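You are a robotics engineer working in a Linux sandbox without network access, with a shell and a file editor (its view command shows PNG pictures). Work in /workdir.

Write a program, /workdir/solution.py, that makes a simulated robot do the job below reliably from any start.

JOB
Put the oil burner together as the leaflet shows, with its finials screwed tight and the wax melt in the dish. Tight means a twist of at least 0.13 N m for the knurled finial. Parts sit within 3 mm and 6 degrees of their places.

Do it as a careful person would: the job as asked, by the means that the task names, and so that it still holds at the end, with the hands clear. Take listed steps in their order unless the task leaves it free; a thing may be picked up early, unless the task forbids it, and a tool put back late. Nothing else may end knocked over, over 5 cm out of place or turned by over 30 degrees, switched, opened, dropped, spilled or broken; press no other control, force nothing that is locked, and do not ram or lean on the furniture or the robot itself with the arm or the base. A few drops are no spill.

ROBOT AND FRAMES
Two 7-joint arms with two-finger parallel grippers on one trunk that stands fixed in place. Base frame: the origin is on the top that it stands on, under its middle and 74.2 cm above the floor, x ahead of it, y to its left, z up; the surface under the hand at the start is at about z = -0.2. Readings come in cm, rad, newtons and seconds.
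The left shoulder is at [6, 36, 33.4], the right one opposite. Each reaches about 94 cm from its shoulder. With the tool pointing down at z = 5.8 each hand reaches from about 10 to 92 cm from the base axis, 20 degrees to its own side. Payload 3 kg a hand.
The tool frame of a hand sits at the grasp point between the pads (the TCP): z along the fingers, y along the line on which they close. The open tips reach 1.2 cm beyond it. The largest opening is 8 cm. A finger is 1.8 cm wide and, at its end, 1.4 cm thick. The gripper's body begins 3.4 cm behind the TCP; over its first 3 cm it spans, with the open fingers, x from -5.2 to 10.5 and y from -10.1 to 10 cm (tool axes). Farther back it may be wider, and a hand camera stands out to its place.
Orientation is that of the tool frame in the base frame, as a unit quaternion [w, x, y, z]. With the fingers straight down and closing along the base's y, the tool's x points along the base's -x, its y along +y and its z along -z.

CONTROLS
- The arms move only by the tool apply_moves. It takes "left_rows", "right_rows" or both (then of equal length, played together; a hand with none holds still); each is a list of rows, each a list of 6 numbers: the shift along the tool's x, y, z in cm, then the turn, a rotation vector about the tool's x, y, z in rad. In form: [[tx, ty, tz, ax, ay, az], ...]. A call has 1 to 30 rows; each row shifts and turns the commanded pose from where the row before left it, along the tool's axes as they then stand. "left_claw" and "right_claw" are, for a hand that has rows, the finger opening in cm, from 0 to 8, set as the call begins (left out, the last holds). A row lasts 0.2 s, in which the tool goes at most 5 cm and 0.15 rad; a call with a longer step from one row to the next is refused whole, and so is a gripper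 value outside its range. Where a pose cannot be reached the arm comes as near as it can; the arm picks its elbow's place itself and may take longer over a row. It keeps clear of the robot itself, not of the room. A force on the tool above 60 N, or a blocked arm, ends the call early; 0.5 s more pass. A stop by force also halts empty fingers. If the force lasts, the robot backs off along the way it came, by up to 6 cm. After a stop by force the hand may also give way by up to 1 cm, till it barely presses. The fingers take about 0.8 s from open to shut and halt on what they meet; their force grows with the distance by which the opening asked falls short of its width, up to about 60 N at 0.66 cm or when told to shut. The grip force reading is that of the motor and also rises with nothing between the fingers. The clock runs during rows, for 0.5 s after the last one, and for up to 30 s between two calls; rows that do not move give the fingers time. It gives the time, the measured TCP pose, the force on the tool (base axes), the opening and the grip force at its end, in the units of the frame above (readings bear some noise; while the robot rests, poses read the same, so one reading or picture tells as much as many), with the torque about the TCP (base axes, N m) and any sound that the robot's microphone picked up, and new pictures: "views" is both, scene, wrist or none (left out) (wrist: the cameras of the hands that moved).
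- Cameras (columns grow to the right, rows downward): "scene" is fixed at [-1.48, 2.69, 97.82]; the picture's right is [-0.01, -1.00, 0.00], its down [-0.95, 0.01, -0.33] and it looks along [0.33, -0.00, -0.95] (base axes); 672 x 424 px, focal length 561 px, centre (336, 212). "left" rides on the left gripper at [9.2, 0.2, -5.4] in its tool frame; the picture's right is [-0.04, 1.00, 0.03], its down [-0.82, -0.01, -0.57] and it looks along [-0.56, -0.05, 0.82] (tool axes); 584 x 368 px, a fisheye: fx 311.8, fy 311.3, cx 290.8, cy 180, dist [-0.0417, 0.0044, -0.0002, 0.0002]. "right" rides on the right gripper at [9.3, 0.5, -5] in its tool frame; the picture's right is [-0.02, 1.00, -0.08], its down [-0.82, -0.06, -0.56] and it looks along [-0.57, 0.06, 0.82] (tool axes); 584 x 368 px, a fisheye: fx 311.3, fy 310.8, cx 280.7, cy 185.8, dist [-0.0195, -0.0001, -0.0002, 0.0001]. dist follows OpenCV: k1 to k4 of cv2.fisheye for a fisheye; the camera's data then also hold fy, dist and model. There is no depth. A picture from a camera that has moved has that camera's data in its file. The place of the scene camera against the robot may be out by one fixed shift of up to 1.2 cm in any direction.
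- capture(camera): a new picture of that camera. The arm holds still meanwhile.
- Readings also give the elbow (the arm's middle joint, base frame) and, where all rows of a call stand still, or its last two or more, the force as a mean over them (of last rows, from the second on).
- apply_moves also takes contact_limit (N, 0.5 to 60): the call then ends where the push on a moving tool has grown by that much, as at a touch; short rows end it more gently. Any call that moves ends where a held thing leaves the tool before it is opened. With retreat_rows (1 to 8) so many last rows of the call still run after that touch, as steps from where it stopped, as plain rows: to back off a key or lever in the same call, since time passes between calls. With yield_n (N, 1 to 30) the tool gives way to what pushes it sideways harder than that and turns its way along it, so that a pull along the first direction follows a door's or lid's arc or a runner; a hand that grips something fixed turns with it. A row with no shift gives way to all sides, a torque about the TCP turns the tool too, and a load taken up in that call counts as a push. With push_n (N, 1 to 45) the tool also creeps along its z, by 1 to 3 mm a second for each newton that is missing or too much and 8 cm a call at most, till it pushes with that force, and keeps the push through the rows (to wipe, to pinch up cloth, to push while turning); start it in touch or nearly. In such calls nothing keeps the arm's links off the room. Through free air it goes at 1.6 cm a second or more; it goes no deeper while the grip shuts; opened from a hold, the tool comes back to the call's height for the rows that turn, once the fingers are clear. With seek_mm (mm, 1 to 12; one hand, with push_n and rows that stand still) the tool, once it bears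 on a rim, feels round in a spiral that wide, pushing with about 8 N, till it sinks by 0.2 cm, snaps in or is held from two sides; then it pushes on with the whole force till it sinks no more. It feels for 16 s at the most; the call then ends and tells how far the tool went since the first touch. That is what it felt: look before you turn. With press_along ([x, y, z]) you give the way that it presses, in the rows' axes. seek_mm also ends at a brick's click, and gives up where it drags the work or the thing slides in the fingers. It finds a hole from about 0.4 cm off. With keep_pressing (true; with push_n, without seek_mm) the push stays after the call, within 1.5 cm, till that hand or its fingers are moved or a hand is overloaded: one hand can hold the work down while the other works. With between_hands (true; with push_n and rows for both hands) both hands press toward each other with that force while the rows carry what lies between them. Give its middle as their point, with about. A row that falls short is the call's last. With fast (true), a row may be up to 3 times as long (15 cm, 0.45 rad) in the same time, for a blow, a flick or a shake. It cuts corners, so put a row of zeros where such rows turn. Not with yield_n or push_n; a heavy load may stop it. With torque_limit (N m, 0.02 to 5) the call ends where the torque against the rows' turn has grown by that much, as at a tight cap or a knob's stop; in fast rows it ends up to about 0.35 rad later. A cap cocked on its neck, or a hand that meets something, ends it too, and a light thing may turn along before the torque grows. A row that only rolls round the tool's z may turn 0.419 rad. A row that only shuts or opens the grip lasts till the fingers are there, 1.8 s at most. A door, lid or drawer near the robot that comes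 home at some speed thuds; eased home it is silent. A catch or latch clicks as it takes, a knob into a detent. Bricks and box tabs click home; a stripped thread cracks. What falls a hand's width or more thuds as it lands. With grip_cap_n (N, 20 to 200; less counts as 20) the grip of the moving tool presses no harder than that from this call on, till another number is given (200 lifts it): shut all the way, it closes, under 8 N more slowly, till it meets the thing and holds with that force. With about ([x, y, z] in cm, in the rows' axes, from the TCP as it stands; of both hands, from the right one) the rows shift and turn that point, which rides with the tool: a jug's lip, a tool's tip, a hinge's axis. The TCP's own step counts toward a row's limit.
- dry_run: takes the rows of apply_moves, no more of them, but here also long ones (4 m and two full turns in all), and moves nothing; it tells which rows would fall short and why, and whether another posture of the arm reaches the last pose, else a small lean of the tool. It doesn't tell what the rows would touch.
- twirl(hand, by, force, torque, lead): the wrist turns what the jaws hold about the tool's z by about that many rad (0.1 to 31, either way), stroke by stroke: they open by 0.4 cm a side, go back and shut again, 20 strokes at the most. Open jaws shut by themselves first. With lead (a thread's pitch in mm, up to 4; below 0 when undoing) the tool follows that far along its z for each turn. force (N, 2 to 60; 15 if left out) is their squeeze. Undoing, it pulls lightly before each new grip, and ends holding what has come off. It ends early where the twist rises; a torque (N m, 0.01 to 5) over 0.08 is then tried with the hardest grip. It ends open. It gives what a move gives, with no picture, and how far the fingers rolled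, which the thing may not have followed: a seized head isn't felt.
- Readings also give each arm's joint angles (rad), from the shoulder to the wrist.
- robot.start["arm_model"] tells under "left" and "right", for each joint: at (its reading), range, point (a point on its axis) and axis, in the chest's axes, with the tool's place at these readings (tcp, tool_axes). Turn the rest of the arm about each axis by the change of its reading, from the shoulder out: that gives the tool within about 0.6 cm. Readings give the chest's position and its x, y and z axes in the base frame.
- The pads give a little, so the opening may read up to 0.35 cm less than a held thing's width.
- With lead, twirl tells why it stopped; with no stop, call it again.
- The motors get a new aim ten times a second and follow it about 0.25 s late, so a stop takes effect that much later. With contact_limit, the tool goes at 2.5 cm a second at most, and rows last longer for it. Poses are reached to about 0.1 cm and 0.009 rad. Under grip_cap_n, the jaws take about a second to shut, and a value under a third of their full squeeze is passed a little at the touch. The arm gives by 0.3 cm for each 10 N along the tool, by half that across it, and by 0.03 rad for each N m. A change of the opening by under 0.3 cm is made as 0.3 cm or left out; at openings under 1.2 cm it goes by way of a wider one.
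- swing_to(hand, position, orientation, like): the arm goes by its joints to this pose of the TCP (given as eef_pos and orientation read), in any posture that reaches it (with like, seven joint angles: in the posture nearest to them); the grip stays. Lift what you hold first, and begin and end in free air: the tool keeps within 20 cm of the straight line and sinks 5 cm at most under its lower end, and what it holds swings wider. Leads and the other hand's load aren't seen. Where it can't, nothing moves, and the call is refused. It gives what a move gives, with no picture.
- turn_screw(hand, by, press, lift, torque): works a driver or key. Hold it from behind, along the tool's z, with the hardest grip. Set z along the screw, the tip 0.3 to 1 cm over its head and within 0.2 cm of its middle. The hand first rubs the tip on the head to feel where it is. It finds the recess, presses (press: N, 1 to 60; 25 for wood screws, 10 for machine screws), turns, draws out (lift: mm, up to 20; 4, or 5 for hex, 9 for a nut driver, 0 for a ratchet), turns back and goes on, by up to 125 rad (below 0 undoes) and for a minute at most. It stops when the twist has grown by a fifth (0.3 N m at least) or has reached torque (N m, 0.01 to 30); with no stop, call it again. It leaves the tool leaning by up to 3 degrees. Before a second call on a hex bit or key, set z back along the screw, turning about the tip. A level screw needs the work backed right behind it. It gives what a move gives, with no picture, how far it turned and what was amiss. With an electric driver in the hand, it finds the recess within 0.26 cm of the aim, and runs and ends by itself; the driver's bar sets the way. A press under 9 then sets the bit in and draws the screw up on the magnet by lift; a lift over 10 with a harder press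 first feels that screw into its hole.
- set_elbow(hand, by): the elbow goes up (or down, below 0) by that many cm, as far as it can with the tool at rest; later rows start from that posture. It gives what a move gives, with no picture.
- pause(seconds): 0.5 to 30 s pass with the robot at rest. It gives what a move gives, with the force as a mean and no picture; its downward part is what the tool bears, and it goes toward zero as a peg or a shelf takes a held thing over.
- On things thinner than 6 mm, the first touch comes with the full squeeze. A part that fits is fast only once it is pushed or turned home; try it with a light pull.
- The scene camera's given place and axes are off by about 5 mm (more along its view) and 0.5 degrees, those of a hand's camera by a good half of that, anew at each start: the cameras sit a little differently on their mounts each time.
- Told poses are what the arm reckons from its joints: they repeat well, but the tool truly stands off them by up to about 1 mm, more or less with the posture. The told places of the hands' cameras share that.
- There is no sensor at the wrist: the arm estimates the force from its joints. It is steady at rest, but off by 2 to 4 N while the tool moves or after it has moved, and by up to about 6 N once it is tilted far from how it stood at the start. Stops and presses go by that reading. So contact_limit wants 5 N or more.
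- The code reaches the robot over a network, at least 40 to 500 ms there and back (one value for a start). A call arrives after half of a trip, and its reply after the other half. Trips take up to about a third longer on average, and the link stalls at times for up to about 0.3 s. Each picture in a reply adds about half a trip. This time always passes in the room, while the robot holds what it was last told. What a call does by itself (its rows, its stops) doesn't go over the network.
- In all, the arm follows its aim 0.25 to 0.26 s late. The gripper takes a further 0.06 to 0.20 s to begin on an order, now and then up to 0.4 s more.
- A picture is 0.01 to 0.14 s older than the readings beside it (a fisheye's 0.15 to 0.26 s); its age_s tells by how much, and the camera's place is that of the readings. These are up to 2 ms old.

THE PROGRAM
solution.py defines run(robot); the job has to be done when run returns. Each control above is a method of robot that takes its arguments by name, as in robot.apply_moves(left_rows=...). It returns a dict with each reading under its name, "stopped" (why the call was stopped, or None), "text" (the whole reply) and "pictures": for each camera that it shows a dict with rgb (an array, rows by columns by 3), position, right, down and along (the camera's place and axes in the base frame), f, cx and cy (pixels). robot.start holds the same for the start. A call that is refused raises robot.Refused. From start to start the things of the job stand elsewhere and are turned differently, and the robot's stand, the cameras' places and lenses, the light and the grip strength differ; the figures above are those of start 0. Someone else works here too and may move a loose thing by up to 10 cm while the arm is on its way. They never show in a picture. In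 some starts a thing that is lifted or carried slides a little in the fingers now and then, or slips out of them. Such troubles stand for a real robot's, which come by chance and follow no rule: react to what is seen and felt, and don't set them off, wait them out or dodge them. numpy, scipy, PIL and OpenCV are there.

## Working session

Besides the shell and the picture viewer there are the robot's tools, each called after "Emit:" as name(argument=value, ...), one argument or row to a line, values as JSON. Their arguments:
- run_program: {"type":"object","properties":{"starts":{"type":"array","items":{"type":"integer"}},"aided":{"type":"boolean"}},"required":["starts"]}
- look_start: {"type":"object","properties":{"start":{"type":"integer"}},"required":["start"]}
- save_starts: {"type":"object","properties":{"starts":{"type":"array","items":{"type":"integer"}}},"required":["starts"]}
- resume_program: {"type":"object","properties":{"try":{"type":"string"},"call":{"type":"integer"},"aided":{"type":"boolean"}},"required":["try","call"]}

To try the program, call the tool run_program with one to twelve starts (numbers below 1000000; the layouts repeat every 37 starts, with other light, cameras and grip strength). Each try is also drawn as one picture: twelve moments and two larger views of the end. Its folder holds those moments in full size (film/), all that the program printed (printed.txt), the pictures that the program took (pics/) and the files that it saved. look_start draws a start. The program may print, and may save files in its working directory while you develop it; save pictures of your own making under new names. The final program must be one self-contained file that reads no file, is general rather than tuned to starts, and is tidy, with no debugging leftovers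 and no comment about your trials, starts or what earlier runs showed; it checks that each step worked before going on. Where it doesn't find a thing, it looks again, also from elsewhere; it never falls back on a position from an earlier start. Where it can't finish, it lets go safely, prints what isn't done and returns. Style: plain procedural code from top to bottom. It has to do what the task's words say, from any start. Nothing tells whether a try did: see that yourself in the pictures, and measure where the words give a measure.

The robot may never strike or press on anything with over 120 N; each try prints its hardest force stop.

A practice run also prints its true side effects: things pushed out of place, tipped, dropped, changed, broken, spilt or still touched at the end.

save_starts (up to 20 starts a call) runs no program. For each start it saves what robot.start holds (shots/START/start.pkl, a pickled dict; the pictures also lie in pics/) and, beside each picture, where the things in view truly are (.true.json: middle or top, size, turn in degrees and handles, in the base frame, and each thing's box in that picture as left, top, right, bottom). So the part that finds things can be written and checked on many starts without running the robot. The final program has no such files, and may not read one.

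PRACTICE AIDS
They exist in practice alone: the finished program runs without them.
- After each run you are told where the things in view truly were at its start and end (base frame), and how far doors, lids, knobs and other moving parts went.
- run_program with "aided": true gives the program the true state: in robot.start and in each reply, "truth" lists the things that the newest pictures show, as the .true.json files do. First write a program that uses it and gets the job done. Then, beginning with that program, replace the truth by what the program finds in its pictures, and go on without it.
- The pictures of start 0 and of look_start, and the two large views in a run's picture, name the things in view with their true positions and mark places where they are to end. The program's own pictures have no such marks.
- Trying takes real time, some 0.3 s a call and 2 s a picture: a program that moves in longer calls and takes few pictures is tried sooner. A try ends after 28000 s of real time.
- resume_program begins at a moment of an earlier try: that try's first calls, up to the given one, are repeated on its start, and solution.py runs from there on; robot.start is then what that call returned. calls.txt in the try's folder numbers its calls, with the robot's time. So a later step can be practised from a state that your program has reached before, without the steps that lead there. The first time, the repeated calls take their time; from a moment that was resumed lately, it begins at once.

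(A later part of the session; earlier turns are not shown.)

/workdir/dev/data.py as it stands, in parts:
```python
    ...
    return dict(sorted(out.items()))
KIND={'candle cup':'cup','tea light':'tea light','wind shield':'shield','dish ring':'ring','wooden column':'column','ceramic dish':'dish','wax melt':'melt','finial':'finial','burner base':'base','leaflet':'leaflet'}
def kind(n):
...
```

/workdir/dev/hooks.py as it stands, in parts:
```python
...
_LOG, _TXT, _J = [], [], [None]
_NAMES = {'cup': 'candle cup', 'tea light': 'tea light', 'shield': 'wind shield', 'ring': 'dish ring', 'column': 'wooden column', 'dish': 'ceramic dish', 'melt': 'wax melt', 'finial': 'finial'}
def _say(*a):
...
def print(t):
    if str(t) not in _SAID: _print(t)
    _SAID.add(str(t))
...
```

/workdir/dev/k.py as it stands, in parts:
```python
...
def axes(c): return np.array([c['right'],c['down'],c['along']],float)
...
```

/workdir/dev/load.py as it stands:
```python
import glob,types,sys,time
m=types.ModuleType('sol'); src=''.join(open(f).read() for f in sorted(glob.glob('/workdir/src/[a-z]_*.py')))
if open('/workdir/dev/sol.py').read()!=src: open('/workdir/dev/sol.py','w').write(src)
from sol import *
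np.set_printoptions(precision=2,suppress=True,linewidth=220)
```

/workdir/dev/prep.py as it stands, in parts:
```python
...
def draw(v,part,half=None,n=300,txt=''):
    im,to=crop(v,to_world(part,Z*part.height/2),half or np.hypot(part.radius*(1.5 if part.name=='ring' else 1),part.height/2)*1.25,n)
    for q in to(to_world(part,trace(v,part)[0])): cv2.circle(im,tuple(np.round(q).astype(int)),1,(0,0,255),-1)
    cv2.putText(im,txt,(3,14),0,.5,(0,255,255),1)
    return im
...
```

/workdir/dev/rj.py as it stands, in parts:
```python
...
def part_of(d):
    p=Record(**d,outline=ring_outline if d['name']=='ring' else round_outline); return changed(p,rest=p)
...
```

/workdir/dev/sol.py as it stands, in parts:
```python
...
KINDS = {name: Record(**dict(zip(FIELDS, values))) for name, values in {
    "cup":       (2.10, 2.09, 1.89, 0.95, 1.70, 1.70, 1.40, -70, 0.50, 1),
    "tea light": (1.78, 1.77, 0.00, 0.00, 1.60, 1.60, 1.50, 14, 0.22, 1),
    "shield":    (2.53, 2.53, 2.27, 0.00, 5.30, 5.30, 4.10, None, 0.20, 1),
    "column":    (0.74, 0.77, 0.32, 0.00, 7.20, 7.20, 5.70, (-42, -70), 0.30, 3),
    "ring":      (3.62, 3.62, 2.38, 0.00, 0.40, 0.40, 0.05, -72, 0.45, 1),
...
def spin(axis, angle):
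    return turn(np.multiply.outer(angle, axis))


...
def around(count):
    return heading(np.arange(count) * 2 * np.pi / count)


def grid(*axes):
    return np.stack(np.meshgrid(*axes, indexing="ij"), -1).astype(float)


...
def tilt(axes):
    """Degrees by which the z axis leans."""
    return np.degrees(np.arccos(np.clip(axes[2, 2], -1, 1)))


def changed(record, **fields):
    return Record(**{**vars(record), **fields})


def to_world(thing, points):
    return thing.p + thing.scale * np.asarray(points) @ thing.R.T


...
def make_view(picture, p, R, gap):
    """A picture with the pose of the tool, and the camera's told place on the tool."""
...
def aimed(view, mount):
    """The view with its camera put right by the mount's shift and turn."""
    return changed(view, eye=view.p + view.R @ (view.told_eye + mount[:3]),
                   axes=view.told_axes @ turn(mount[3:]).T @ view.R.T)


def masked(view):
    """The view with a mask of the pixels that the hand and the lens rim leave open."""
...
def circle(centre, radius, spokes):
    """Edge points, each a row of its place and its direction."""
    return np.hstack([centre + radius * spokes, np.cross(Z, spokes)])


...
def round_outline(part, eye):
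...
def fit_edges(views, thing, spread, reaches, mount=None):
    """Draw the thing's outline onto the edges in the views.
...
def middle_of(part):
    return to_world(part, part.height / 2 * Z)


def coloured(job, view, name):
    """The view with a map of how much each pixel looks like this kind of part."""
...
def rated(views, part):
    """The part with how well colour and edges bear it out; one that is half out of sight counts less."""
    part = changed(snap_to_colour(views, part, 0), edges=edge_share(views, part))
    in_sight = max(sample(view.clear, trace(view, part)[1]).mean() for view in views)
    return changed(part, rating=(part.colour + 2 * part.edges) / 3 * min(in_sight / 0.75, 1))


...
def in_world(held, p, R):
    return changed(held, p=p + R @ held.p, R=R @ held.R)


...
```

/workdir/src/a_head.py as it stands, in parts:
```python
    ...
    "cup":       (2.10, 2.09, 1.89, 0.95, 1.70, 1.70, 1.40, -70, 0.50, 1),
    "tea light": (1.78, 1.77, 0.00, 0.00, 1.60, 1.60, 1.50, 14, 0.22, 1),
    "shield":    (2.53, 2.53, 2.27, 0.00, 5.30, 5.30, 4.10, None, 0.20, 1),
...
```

View /workdir/v/a.png

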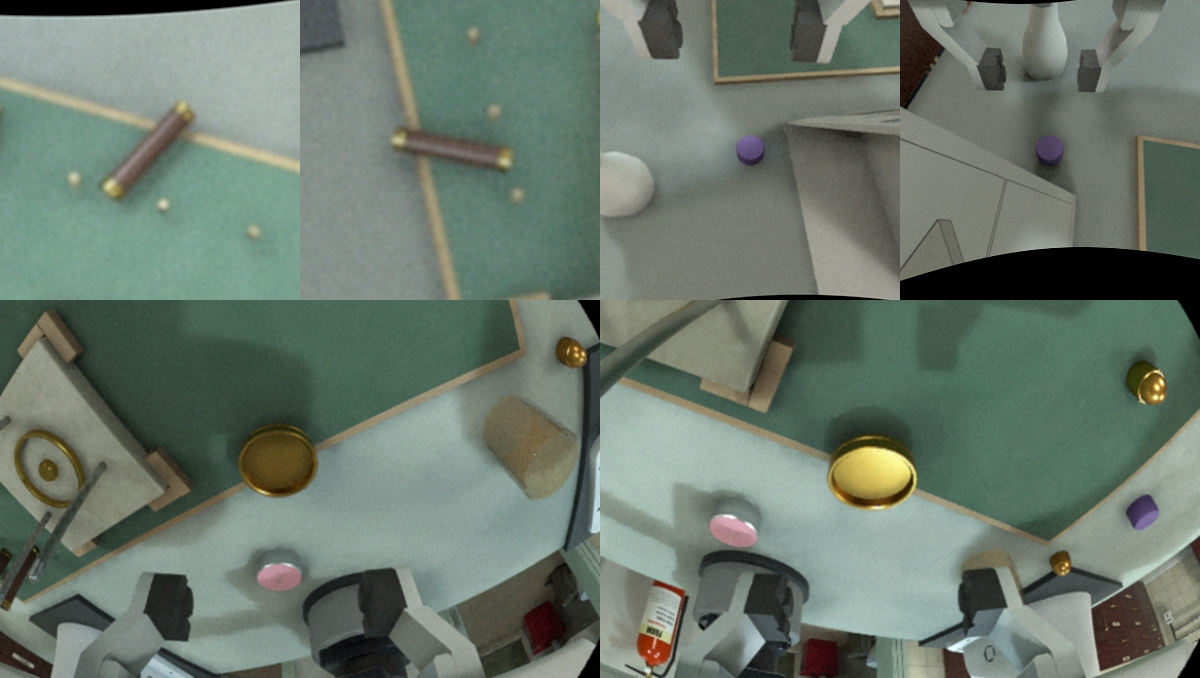

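```bash
cd /workdir/dev
cat > ds.py <<'E'
# cache of all views with their job state
from rj import *
NAMES = {'cup': 'candle cup', 'tea light': 'tea light', 'shield': 'wind shield', 'ring': 'dish ring', 'column': 'wooden column', 'dish': 'ceramic dish', 'melt': 'wax melt', 'finial': 'finial','base':'burner base'}
def raw(pat):
    for f in sorted(glob.glob(f'/workdir/runs/{pat}/log.pkl')):
        L=pickle.load(open(f,'rb'))
        for i,c in enumerate(L): yield f.split('/')[-2].replace('_start','s'),i,c,L
def mk(c,L):
    c=dict(c); c['rgb']=cv2.imdecode(c['rgb'],1); return changed(masked(aimed(make_view(c,c['p'],c['R'],c['gap']),L[-1]['mount'])),rgb=c['rgb'],tag=c['tag'],c=c)
def near_truth(c,name,m):
    T=[t for t in c['truth'] or [] if NAMES[name] in t['name']]
    return min(T,key=lambda t:np.linalg.norm(m-t['centre'])) if T else None
E
cat > x.py <<'E'
from ds import *
import collections
n=collections.Counter()
for run,i,c,L in raw('02[04]_*'):
    if c['tag']!='check_grip': continue
    h=part_of(c['held']); w=in_world(h,c['p'],c['R']); m=middle_of(w); t=near_truth(c,h.name,m); n[h.name]+=1
    if t is None or h.name=='ring': continue
    e=(np.array(t['centre'])-m)@c['R']
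    if np.linalg.norm(e)>.25 or abs(t['tilt']-tilt(w.R))>4: print(run,i,h.name,e,t['tilt'],round(tilt(w.R)),'first' if L[i-1]['tag']!='check_grip' else '')
print(n)
E
python3 x.py | sed 's/\([ \[-]\)0\./\1./g; s/  */ /g'
```

```text
020s16 57 finial [-.06 -.16 .1 ] 118 0 first
020s16 71 finial [.04 .02 .13] 86 90 first
020s16 91 finial [-.03 .01 -.06] 90 10 first
020s18 60 finial [ .64 -.02 -. ] 90 0 first
020s2 74 finial [ .09 .26 -.07] 118 0 first
020s2 77 finial [ .18 .08 -.25] 93 90 first
020s30 38 shield [ . .16 -.13] 5 0 first
024s19 45 column [ . -.1 1.31] 0 0 first
024s19 77 finial [-.45 .03 .46] 11 5 first
024s19 101 melt [-.13 .06 .3 ] 0 0 first
024s23 76 finial [.47 .01 .44] 4 0 
024s23 77 finial [ .47 -.02 .44] 1 0 
024s23 78 finial [ .43 -.04 .47] 4 5 
024s3 54 finial [-.29 .02 .39] 0 0 
024s3 55 finial [-.41 -. .29] 0 0 
024s3 56 finial [-.35 .01 .32] 11 10 
024s30 18 tea light [ .03 -.05 .34] 1 0 first
024s33 69 finial [-.35 .03 .42] 19 5 first
024s33 90 melt [-.01 -.01 .46] 0 0 first
024s55 46 finial [.53 .04 .37] 2 0 
024s55 47 finial [ .67 -.02 .53] 5 0 
024s55 48 finial [.74 .04 .56] 20 5 
024s55 63 finial [ .65 -.05 .55] 7 0 
024s55 64 finial [.63 .04 .52] 8 0 
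024s55 65 finial [ .46 -.02 .49] 6 5 
024s9 24 cup [.05 .04 .34] 1 0 first
024s9 29 tea light [ .13 -. .4 ] 0 0 first
Counter({'finial': 94, 'column': 60, 'tea light': 50, 'cup': 46, 'shield': 43, 'dish': 30, 'melt': 19, 'ring': 18})
```

```bash
cd /workdir/dev && cat > x.py <<'E'
from ds import *
ims=[]
for run,i,c,L in raw('024_start[352]*'):
    if (run,i) in [('024s3',53),('024s3',54),('024s3',55),('024s55',45),('024s55',46),('024s55',47),('024s23',75),('024s23',76)]:
        v=mk(c,L); h=part_of(c['held']); w=in_world(h,c['p'],c['R']); ims.append(draw(v,w,2.4,300,f'{run} {i}'))
cv2.imwrite('/workdir/v/a.png',np.vstack([np.hstack(ims[:4]),np.hstack(ims[4:])]))
E
python3 x.py
```

```text
(no output)
```

View /workdir/v/a.png

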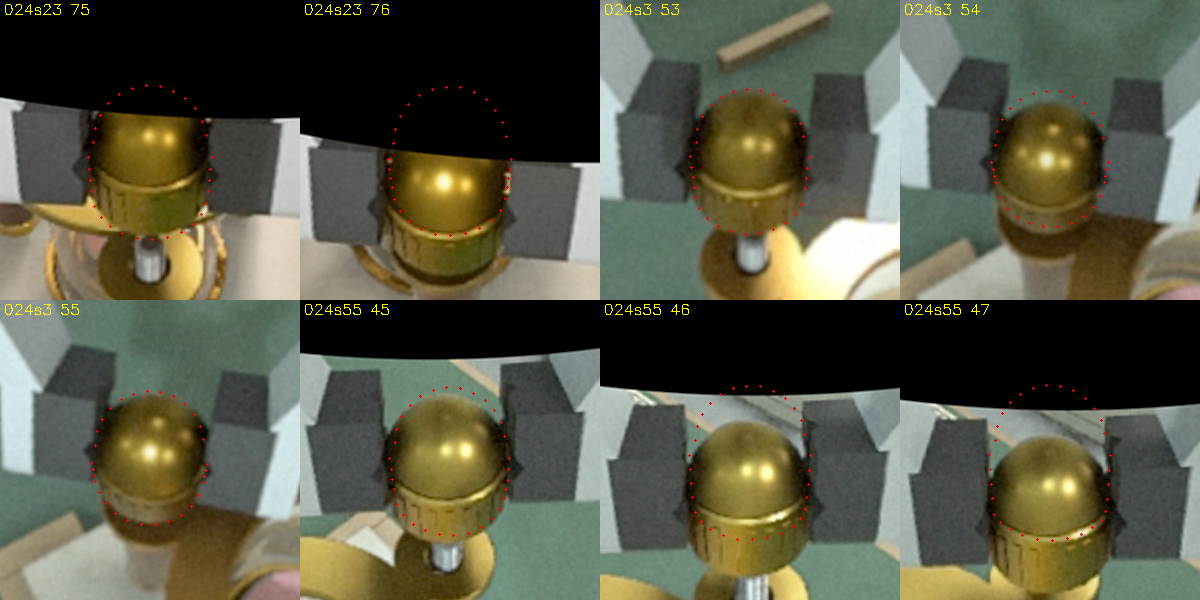

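```bash
cd /workdir/dev && cat > g1.py <<'E'
from ds import *
import sol
D=[]
for run,i,c,L in raw('02[04]_*'):
    if c['tag']!='check_grip': continue
    h=part_of(c['held']); w=in_world(h,c['p'],c['R']); t=near_truth(c,h.name,middle_of(w))
    if t is None or h.name=='ring' or t['tilt']>45: continue
    job=Record(white=c['white'],green=c['green'])
    v=coloured(job,mk(c,L),h.name); own=changed(v,eye=(v.eye-v.p)@v.R,axes=v.axes@v.R,c=None,tint=None)
    own.tone=own.tone.astype(np.float16); own.colour=own.colour.astype(np.float16); own.clear=own.clear.astype(np.uint8)
    D.append((run,i,own,c['held'],(np.array(t['centre'])-c['p'])@c['R'],t['tilt']))
pickle.dump(D,open('/tmp/grip.pkl','wb'))
E
python3 g1.py; cat > g2.py <<'E'
from ds import *
import sol,collections
D=pickle.load(open('/tmp/grip.pkl','rb'))
def outline2(part,eye):
    e=round_outline(part,eye)
    if part.name=='finial':
        sp=around(26); e=np.vstack([e,circle(part.high*Z,part.radius-.05,sp[sp@eye>part.radius])])
    return e
def cands(own,held):
    spread=[0.2,0.03,0.2,0,0.1,0,0]; touch=to_world(held,held.hold*Z); fits=[rated([own],held)]
    for aside,slid,swung in grid((0,-.5,.5),(0,-.4,.4,.8,1.2),(0,-.2,.2)).reshape(-1,3):
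        g=changed(held,p=touch+spin(Y,swung)@(held.p-touch)+[aside,0,slid],R=spin(Y,swung)@held.R)
        fits.append(rated([own],fit_edges([own],g,spread,(8,5,3,2))[0]))
    return [(middle_of(f),f.R[:,2],f.colour,f.edges) for f in fits]
out=[]
for run,i,own,h,T,tl in D[int(sys.argv[1])::2]:
    own=changed(own,tone=own.tone.astype(np.float32),colour=own.colour.astype(np.float32),clear=own.clear.astype(np.float32))
    held=part_of(h); out.append((run,i,held.name,T,own.R,cands(own,changed(held,outline=outline2)),cands(own,held) if held.name=='finial' else None))
pickle.dump(out,open(f'/tmp/gr{sys.argv[1]}.pkl','wb'))
E
time (python3 g2.py 0 & python3 g2.py 1; wait); cat > g3.py <<'E'
from load import *
import pickle
O=pickle.load(open('/tmp/gr0.pkl','rb'))+pickle.load(open('/tmp/gr1.pkl','rb'))
for k in KINDS:
    R=[o for o in O if o[2]==k]
    if not R: continue
    for col in ([5,6] if k=='finial' else [5]):
        good=np.array([(o[col][0][2],o[col][0][3],o[col][1][3]) for o in R if np.linalg.norm(o[col][0][0]-o[3])<.25])
        print(k,col,len(good),'colour',np.percentile(good[:,0],[0,10,50]),'edges',np.percentile(good[:,1],[0,10,50]),'refit',np.percentile(good[:,2],[0,10,50]))
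for o in sorted(O,key=lambda o:o[:2]):
    c=o[5]
    if np.linalg.norm(c[0][0]-o[3])>.25:
        b=max(c[1:],key=lambda f:f[3]+.5*f[2]); n=min(c,key=lambda f:np.linalg.norm(f[0]-o[3]))
        print(*o[:3],'as is',np.array(c[0][2:]),'refit',np.array(c[1][2:]),'best',np.array(b[2:]),b[0]-o[3],'nearest',np.array(n[2:]),round(np.linalg.norm(n[0]-o[3]),2))
E
python3 g3.py | sed 's/\([ \[-]\)0\./\1./g; s/  */ /g'
```

```text
cup 5 45 colour [.09 .3 .41] edges [.18 .31 .48] refit [.4 .45 .68]
tea light 5 48 colour [.01 .06 .19] edges [.14 .25 .43] refit [.35 .43 .71]
shield 5 43 colour [.44 .51 .68] edges [.4 .45 .51] refit [.45 .51 .57]
column 5 59 colour [.2 .33 .59] edges [.47 .54 .67] refit [.63 .77 .84]
finial 5 71 colour [-.02 .27 .57] edges [.16 .36 .58] refit [.57 .64 .77]
finial 6 71 colour [-.02 .27 .57] edges [.12 .27 .54] refit [.52 .59 .79]
dish 5 30 colour [.11 .57 .72] edges [.42 .54 .68] refit [.61 .67 .76]
melt 5 17 colour [.32 .49 .81] edges [.13 .22 .67] refit [.68 .7 .79]
024s19 45 column as is [.43 .49] refit [.4 .55] best [.58 .86] [ .04 .1 -.04] nearest [.58 .86] .11
024s19 77 finial as is [.18 .05] refit [.33 .5 ] best [.62 .63] [-.11 -.03 -.09] nearest [.43 .52] .06
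024s19 101 melt as is [.31 .08] refit [.82 .72] best [.82 .79] [ .02 -.06 .03] nearest [.82 .79] .07
024s23 76 finial as is [. .53] refit [. .61] best [.27 .88] [-.12 -.02 .21] nearest [-.05 .92] .04
024s23 77 finial as is [. .44] refit [. .6] best [.12 .9 ] [ . .02 -.05] nearest [.12 .9 ] .06
024s23 78 finial as is [. .47] refit [. .44] best [.59 .81] [-.8 .04 .48] nearest [. .54] .1
024s3 54 finial as is [.03 .19] refit [.21 .72] best [.28 .82] [ .17 -.01 -.12] nearest [.34 .75] .14
024s3 55 finial as is [.18 .63] refit [.17 .67] best [.21 .79] [-.07 . .06] nearest [.21 .79] .09
024s3 56 finial as is [.29 .63] refit [.36 .69] best [.59 .83] [-.15 -.01 .04] nearest [.59 .83] .15
024s30 18 tea light as is [-.02 .15] refit [.27 .77] best [.27 .79] [-.05 .06 -.06] nearest [. .38] .1
024s33 69 finial as is [.04 .15] refit [.32 .58] best [.62 .84] [ .41 -.04 -.33] nearest [.62 .75] .09
024s33 90 melt as is [.13 .05] refit [.83 .89] best [.83 .91] [ .02 .02 -.09] nearest [.83 .9 ] .06
024s55 46 finial as is [. .04] refit [-.08 .22] best [.61 .68] [-.37 -.04 .21] nearest [.56 .61] .05
024s55 47 finial as is [-.02 .41] refit [-.08 .45] best [.38 .74] [-.06 .03 .02] nearest [.4 .71] .02
024s55 48 finial as is [. .24] refit [. .29] best [.54 .77] [-.25 -.03 .15] nearest [.53 .73] .08
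024s55 63 finial as is [. .4] refit [. .39] best [.52 .79] [-.05 .06 .04] nearest [.52 .72] .08
024s55 64 finial as is [. .41] refit [-. .43] best [.55 .67] [-.03 -.03 .07] nearest [.5 .49] .04
024s55 65 finial as is [.21 .23] refit [.11 .44] best [.69 .81] [ .06 .02 -.07] nearest [.66 .8 ] .05
024s9 24 cup as is [.02 .09] refit [.53 .63] best [.43 .8 ] [-.07 -.04 .07] nearest [.43 .8 ] .1
024s9 29 tea light as is [. .28] refit [. .34] best [.28 .83] [-.05 . -.01] nearest [.28 .83] .06
real	1m30.174s
user	2m43.566s
sys	0m1.252s
```

```bash
cd /workdir; wc -l src/*; cat src/a_head.py src/b_geom.py src/c_view.py
```

```text
   71 src/a_head.py
   62 src/b_geom.py
   68 src/c_view.py
  197 src/d_fit.py
  160 src/e_find.py
  152 src/f_room.py
   67 src/g_arm.py
  177 src/h_move.py
  157 src/i_plan.py
  471 src/j_task.py
 1582 total
"""Put the oil burner together with the right arm and its hand camera.

Lengths are in cm and, unless a name says otherwise, in the base frame.
A part's own frame sits in the middle of its foot, with z along its axis.
"""
from contextlib import suppress
from types import SimpleNamespace as Record

import cv2
import numpy as np
from scipy import ndimage
from scipy.optimize import least_squares
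from scipy.spatial.transform import Rotation

X, Y, Z = np.eye(3)

# Nominal sizes; the common scale of the kit is measured on its base.
BOARD_HALF, BOARD_THICK, BOARD_AHEAD = np.array([12.5, 29.8]), 0.85, 3.37
PLATE_HALF, PLATE_THICK = 6.0, 1.5
GALLERY_RADIUS, GALLERY_HEIGHT, GALLERY_WIRE = 2.77, 0.35, 0.2
ROD_CIRCLE, ROD_RADIUS, ROD_HEIGHT = 4.53, 0.27, 8.56
LUG_RADIUS, HOLE_RADIUS, FERRULE = 1.06, 0.385, 0.58
RAIL_HEIGHT, RAILS_ASIDE, RAILS_APART = 1.0, 19.2, 6.0
LEAFLET_HALF, LEAFLET_HEIGHT, LEAFLET_LEAN, LEAFLET_PLAN = 21.0, 26.5, np.radians(27), -12.7

# The hand in the tool frame: palm, back block, camera, camera stalk and flange.
PAD_TIP, WRIST_BEHIND = 1.2, 21.0
HAND_BODY = [[(-1.85, -10.1, -10), (1.85, 10.1, -3.4)], [(-5.3, -1.8, -10), (-1.8, 1.8, -5.6)],
             [(7, -2.4, -11), (10.8, 2.6, -6)], [(0, -1.6, -12), (9, 1.6, -9.2)], [(-5, -5, -17), (5, 5, -10)]]
BOX_POINTS = np.array([(x, y, z) for x in (-1, 1) for y in (-1, 0, 1) for z in (-1, 1)])
GRIP_FORCE = 25
HOVER = 6.5

# A part's body is a cylinder of this radius from low to high; top and bore are the radii of its upper rim.
# The pads take it at the height hold. Its colour lies about hue, from the saturation vivid on.
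FIELDS = "radius top bore low high height hold hue vivid count".split()
KINDS = {name: Record(**dict(zip(FIELDS, values))) for name, values in {
    "cup":       (2.10, 2.09, 1.89, 0.95, 1.70, 1.70, 1.40, -70, 0.50, 1),
    "tea light": (1.78, 1.77, 0.00, 0.00, 1.60, 1.60, 1.50, 14, 0.22, 1),
    "shield":    (2.53, 2.53, 2.27, 0.00, 5.30, 5.30, 4.10, None, 0.20, 1),
    "column":    (0.74, 0.77, 0.32, 0.00, 7.20, 7.20, 5.70, (-42, -70), 0.30, 3),
    "ring":      (3.62, 3.62, 2.38, 0.00, 0.40, 0.40, 0.05, -72, 0.45, 1),
    "finial":    (0.98, 0.88, 0.00, 0.00, 1.20, 2.13, 0.90, -70, 0.55, 3),
    "dish":      (2.78, 2.77, 2.47, 0.85, 2.03, 2.03, 1.60, 172, 0.25, 1),
    "melt":      (1.51, 1.39, 0.00, 0.00, 1.77, 1.77, 1.55, 61, 0.35, 1),
}.items()}

# Pitches of the hand, in degrees, with which each part can be set on its seat. Between the rods the hand
# has to lean a little toward the camera's side.
PITCHES = {"cup": [-10], "tea light": [-10], "shield": [-10], "column": range(-30, 31, 5), "ring": [0],
           "finial": range(-20, 21, 5), "dish": [-10, 0], "melt": [-10, 0, 10]}

# The leaflet's steps: the part, its rod (None in the middle), and the heights over the plate at which its
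# foot first meets something and at which it is home.
STEPS = ([("cup", None, 0.55, 0.0), ("tea light", None, 1.7, 1.1), ("shield", None, 2.7, 0.0)]
         + [("column", rod, ROD_HEIGHT, 0.0) for rod in range(3)] + [("ring", None, ROD_HEIGHT, 7.2)]
         + [("finial", rod, ROD_HEIGHT, 7.6) for rod in range(3)]
         + [("dish", None, 7.6, 6.95), ("melt", None, 9.0, 8.1)])
HOME_WITHIN = 0.25
THREAD, LEAD = 0.5, 0.1  # how far a finial runs down its rod, in all and in one turn
TWISTS = (0.27, 0.27, 0.27, 0.22, 0.22, 0.18)  # N m, all over what the job asks for; the later ones for pads that slip

SURE = 0.42  # the rating from which a sighting counts
TABLE_AREA = (3, -56), (60, 50)
LEFT_PARK = [0.44, -0.3, -1.15, 2.1, -0.28, 1.2, 0.0]  # joint angles
SURVEYS = [[(47, -10, 0), (47, -38, 0), (27, -38, 0), (27, -10, 0), (27, 20, 0), (47, 20, 0)],
           [(38, 22, 20), (22, 4, 40), (26, -20, 40), (36, -42, -30), (46, -26, -20), (42, 4, -20)]]


class Setback(Exception):
    """A step went wrong and has to be taken up afresh."""


# ---------------------------------------------------------------- geometry

def unit(v):
    return v / np.maximum(np.linalg.norm(v, axis=-1, keepdims=True), 1e-9)


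def flat(v):
    """Horizontal length."""
    return np.hypot(v[..., 0], v[..., 1])


def turn(vector):
    return Rotation.from_rotvec(vector).as_matrix()


def turn_of(matrix):
    return Rotation.from_matrix(matrix).as_rotvec()


def spin(axis, angle):
    return turn(np.multiply.outer(angle, axis))


def heading(angle):
    return np.stack([np.cos(angle), np.sin(angle), np.zeros_like(angle)], -1)


def around(count):
    return heading(np.arange(count) * 2 * np.pi / count)


def grid(*axes):
    return np.stack(np.meshgrid(*axes, indexing="ij"), -1).astype(float)


def down(yaw, pitch=0.0):
    """Tool axes with the fingers down; a positive pitch (degrees) raises the camera."""
    return spin(Z, np.radians(yaw)) @ np.diag([-1.0, 1.0, -1.0]) @ spin(Y, np.radians(pitch))


def yaw_of(R):
    """The yaw of tool axes in degrees, counted so that it does not wrap within the wrist's range."""
    return (np.degrees(np.arctan2(-R[0, 1], R[1, 1])) + 100) % 360 - 100


def tilt(axes):
    """Degrees by which the z axis leans."""
    return np.degrees(np.arccos(np.clip(axes[2, 2], -1, 1)))


def changed(record, **fields):
    return Record(**{**vars(record), **fields})


def to_world(thing, points):
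    return thing.p + thing.scale * np.asarray(points) @ thing.R.T


def to_local(thing, points):
    return (points - thing.p) @ thing.R / thing.scale


# ---------------------------------------------------------------- pictures

def make_view(picture, p, R, gap):
    """A picture with the pose of the tool, and the camera's told place on the tool."""
    rgb = picture["rgb"].astype(np.float32)
    light = np.log(cv2.GaussianBlur(rgb, (0, 0), 0.8) + 6)
    axes = np.array([picture["right"], picture["down"], picture["along"]], float)
    return Record(tone=np.sqrt(rgb), tint=light[..., [0, 2]] - light[..., [1]], p=p, R=R, gap=gap,
                  told_eye=(np.array(picture["position"]) - p) @ R, told_axes=axes @ R,
                  focal=np.array([picture["f"], picture["fy"]]), dist=picture["dist"],
                  centre=np.array([picture["cx"], picture["cy"]]))


def aimed(view, mount):
    """The view with its camera put right by the mount's shift and turn."""
    return changed(view, eye=view.p + view.R @ (view.told_eye + mount[:3]),
                   axes=view.told_axes @ turn(mount[3:]).T @ view.R.T)


def masked(view):
    """The view with a mask of the pixels that the hand and the lens rim leave open."""
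    clear = np.ones(view.tone.shape[:2], np.float32)
    for side in (-1, 1):
        for profile in ([(0, 1.2), (1.5, 1.2), (1.5, -0.6), (0, -0.6)],
                        [(0.8, -0.6), (1.5, 0), (2.7, -2.2), (2.7, -4), (1, -4)]):
            corners = np.array([(x, side * (view.gap / 2 + y), z) for y, z in profile for x in (-1, 1)])
            hull = cv2.convexHull(pixels(view, view.p + corners @ view.R.T).astype(np.int32))
            cv2.fillConvexPoly(clear, hull, 0)
    rows, columns = np.indices(clear.shape)
    clear[np.hypot(columns - view.centre[0], rows - view.centre[1]) > 1.02 * view.focal[0]] = 0
    return changed(view, clear=cv2.erode(clear, np.ones((9, 9)), borderValue=0))


def pixels(view, points):
    v = (points - view.eye) @ view.axes.T
    radius = np.maximum(flat(v), 1e-9)
    angle = np.arctan2(radius, v[..., 2])
    bent = angle * np.polyval(np.r_[view.dist[::-1], 1], np.minimum(angle, 1.3) ** 2)
    return view.centre + view.focal * v[..., :2] * (bent / radius)[..., None]


def sample(image, spots):
    """The image's values at these pixel positions, zero outside it."""
    count = spots.size // 2
    table = np.zeros((count // 1024 + 1, 1024, 2), np.float32)
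    table.reshape(-1, 2)[:count] = spots.reshape(-1, 2)
    values = cv2.remap(image, table, None, cv2.INTER_LINEAR)
    return values.reshape(table.size // 2, -1)[:count].reshape(spots.shape[:-1] + image.shape[2:])


def mean_over_views(views, images, points):
    """The mean of what the views show at these points, and how many of them see each."""
    total, count = 0.0, 0.0
    for view, image in zip(views, images):
        spots = pixels(view, points)
        seen = sample(view.clear, spots)
        total, count = total + (sample(image, spots).T * seen.T).T, count + seen
    return (total.T / np.maximum(count, 1).T).T, count


def median_tint(views, points):
    tints = []
    for view in views:
        spots = pixels(view, points)
        tints.append(sample(view.tint, spots)[sample(view.clear, spots) > 0.5])
    return np.median(np.concatenate(tints), axis=0)
```

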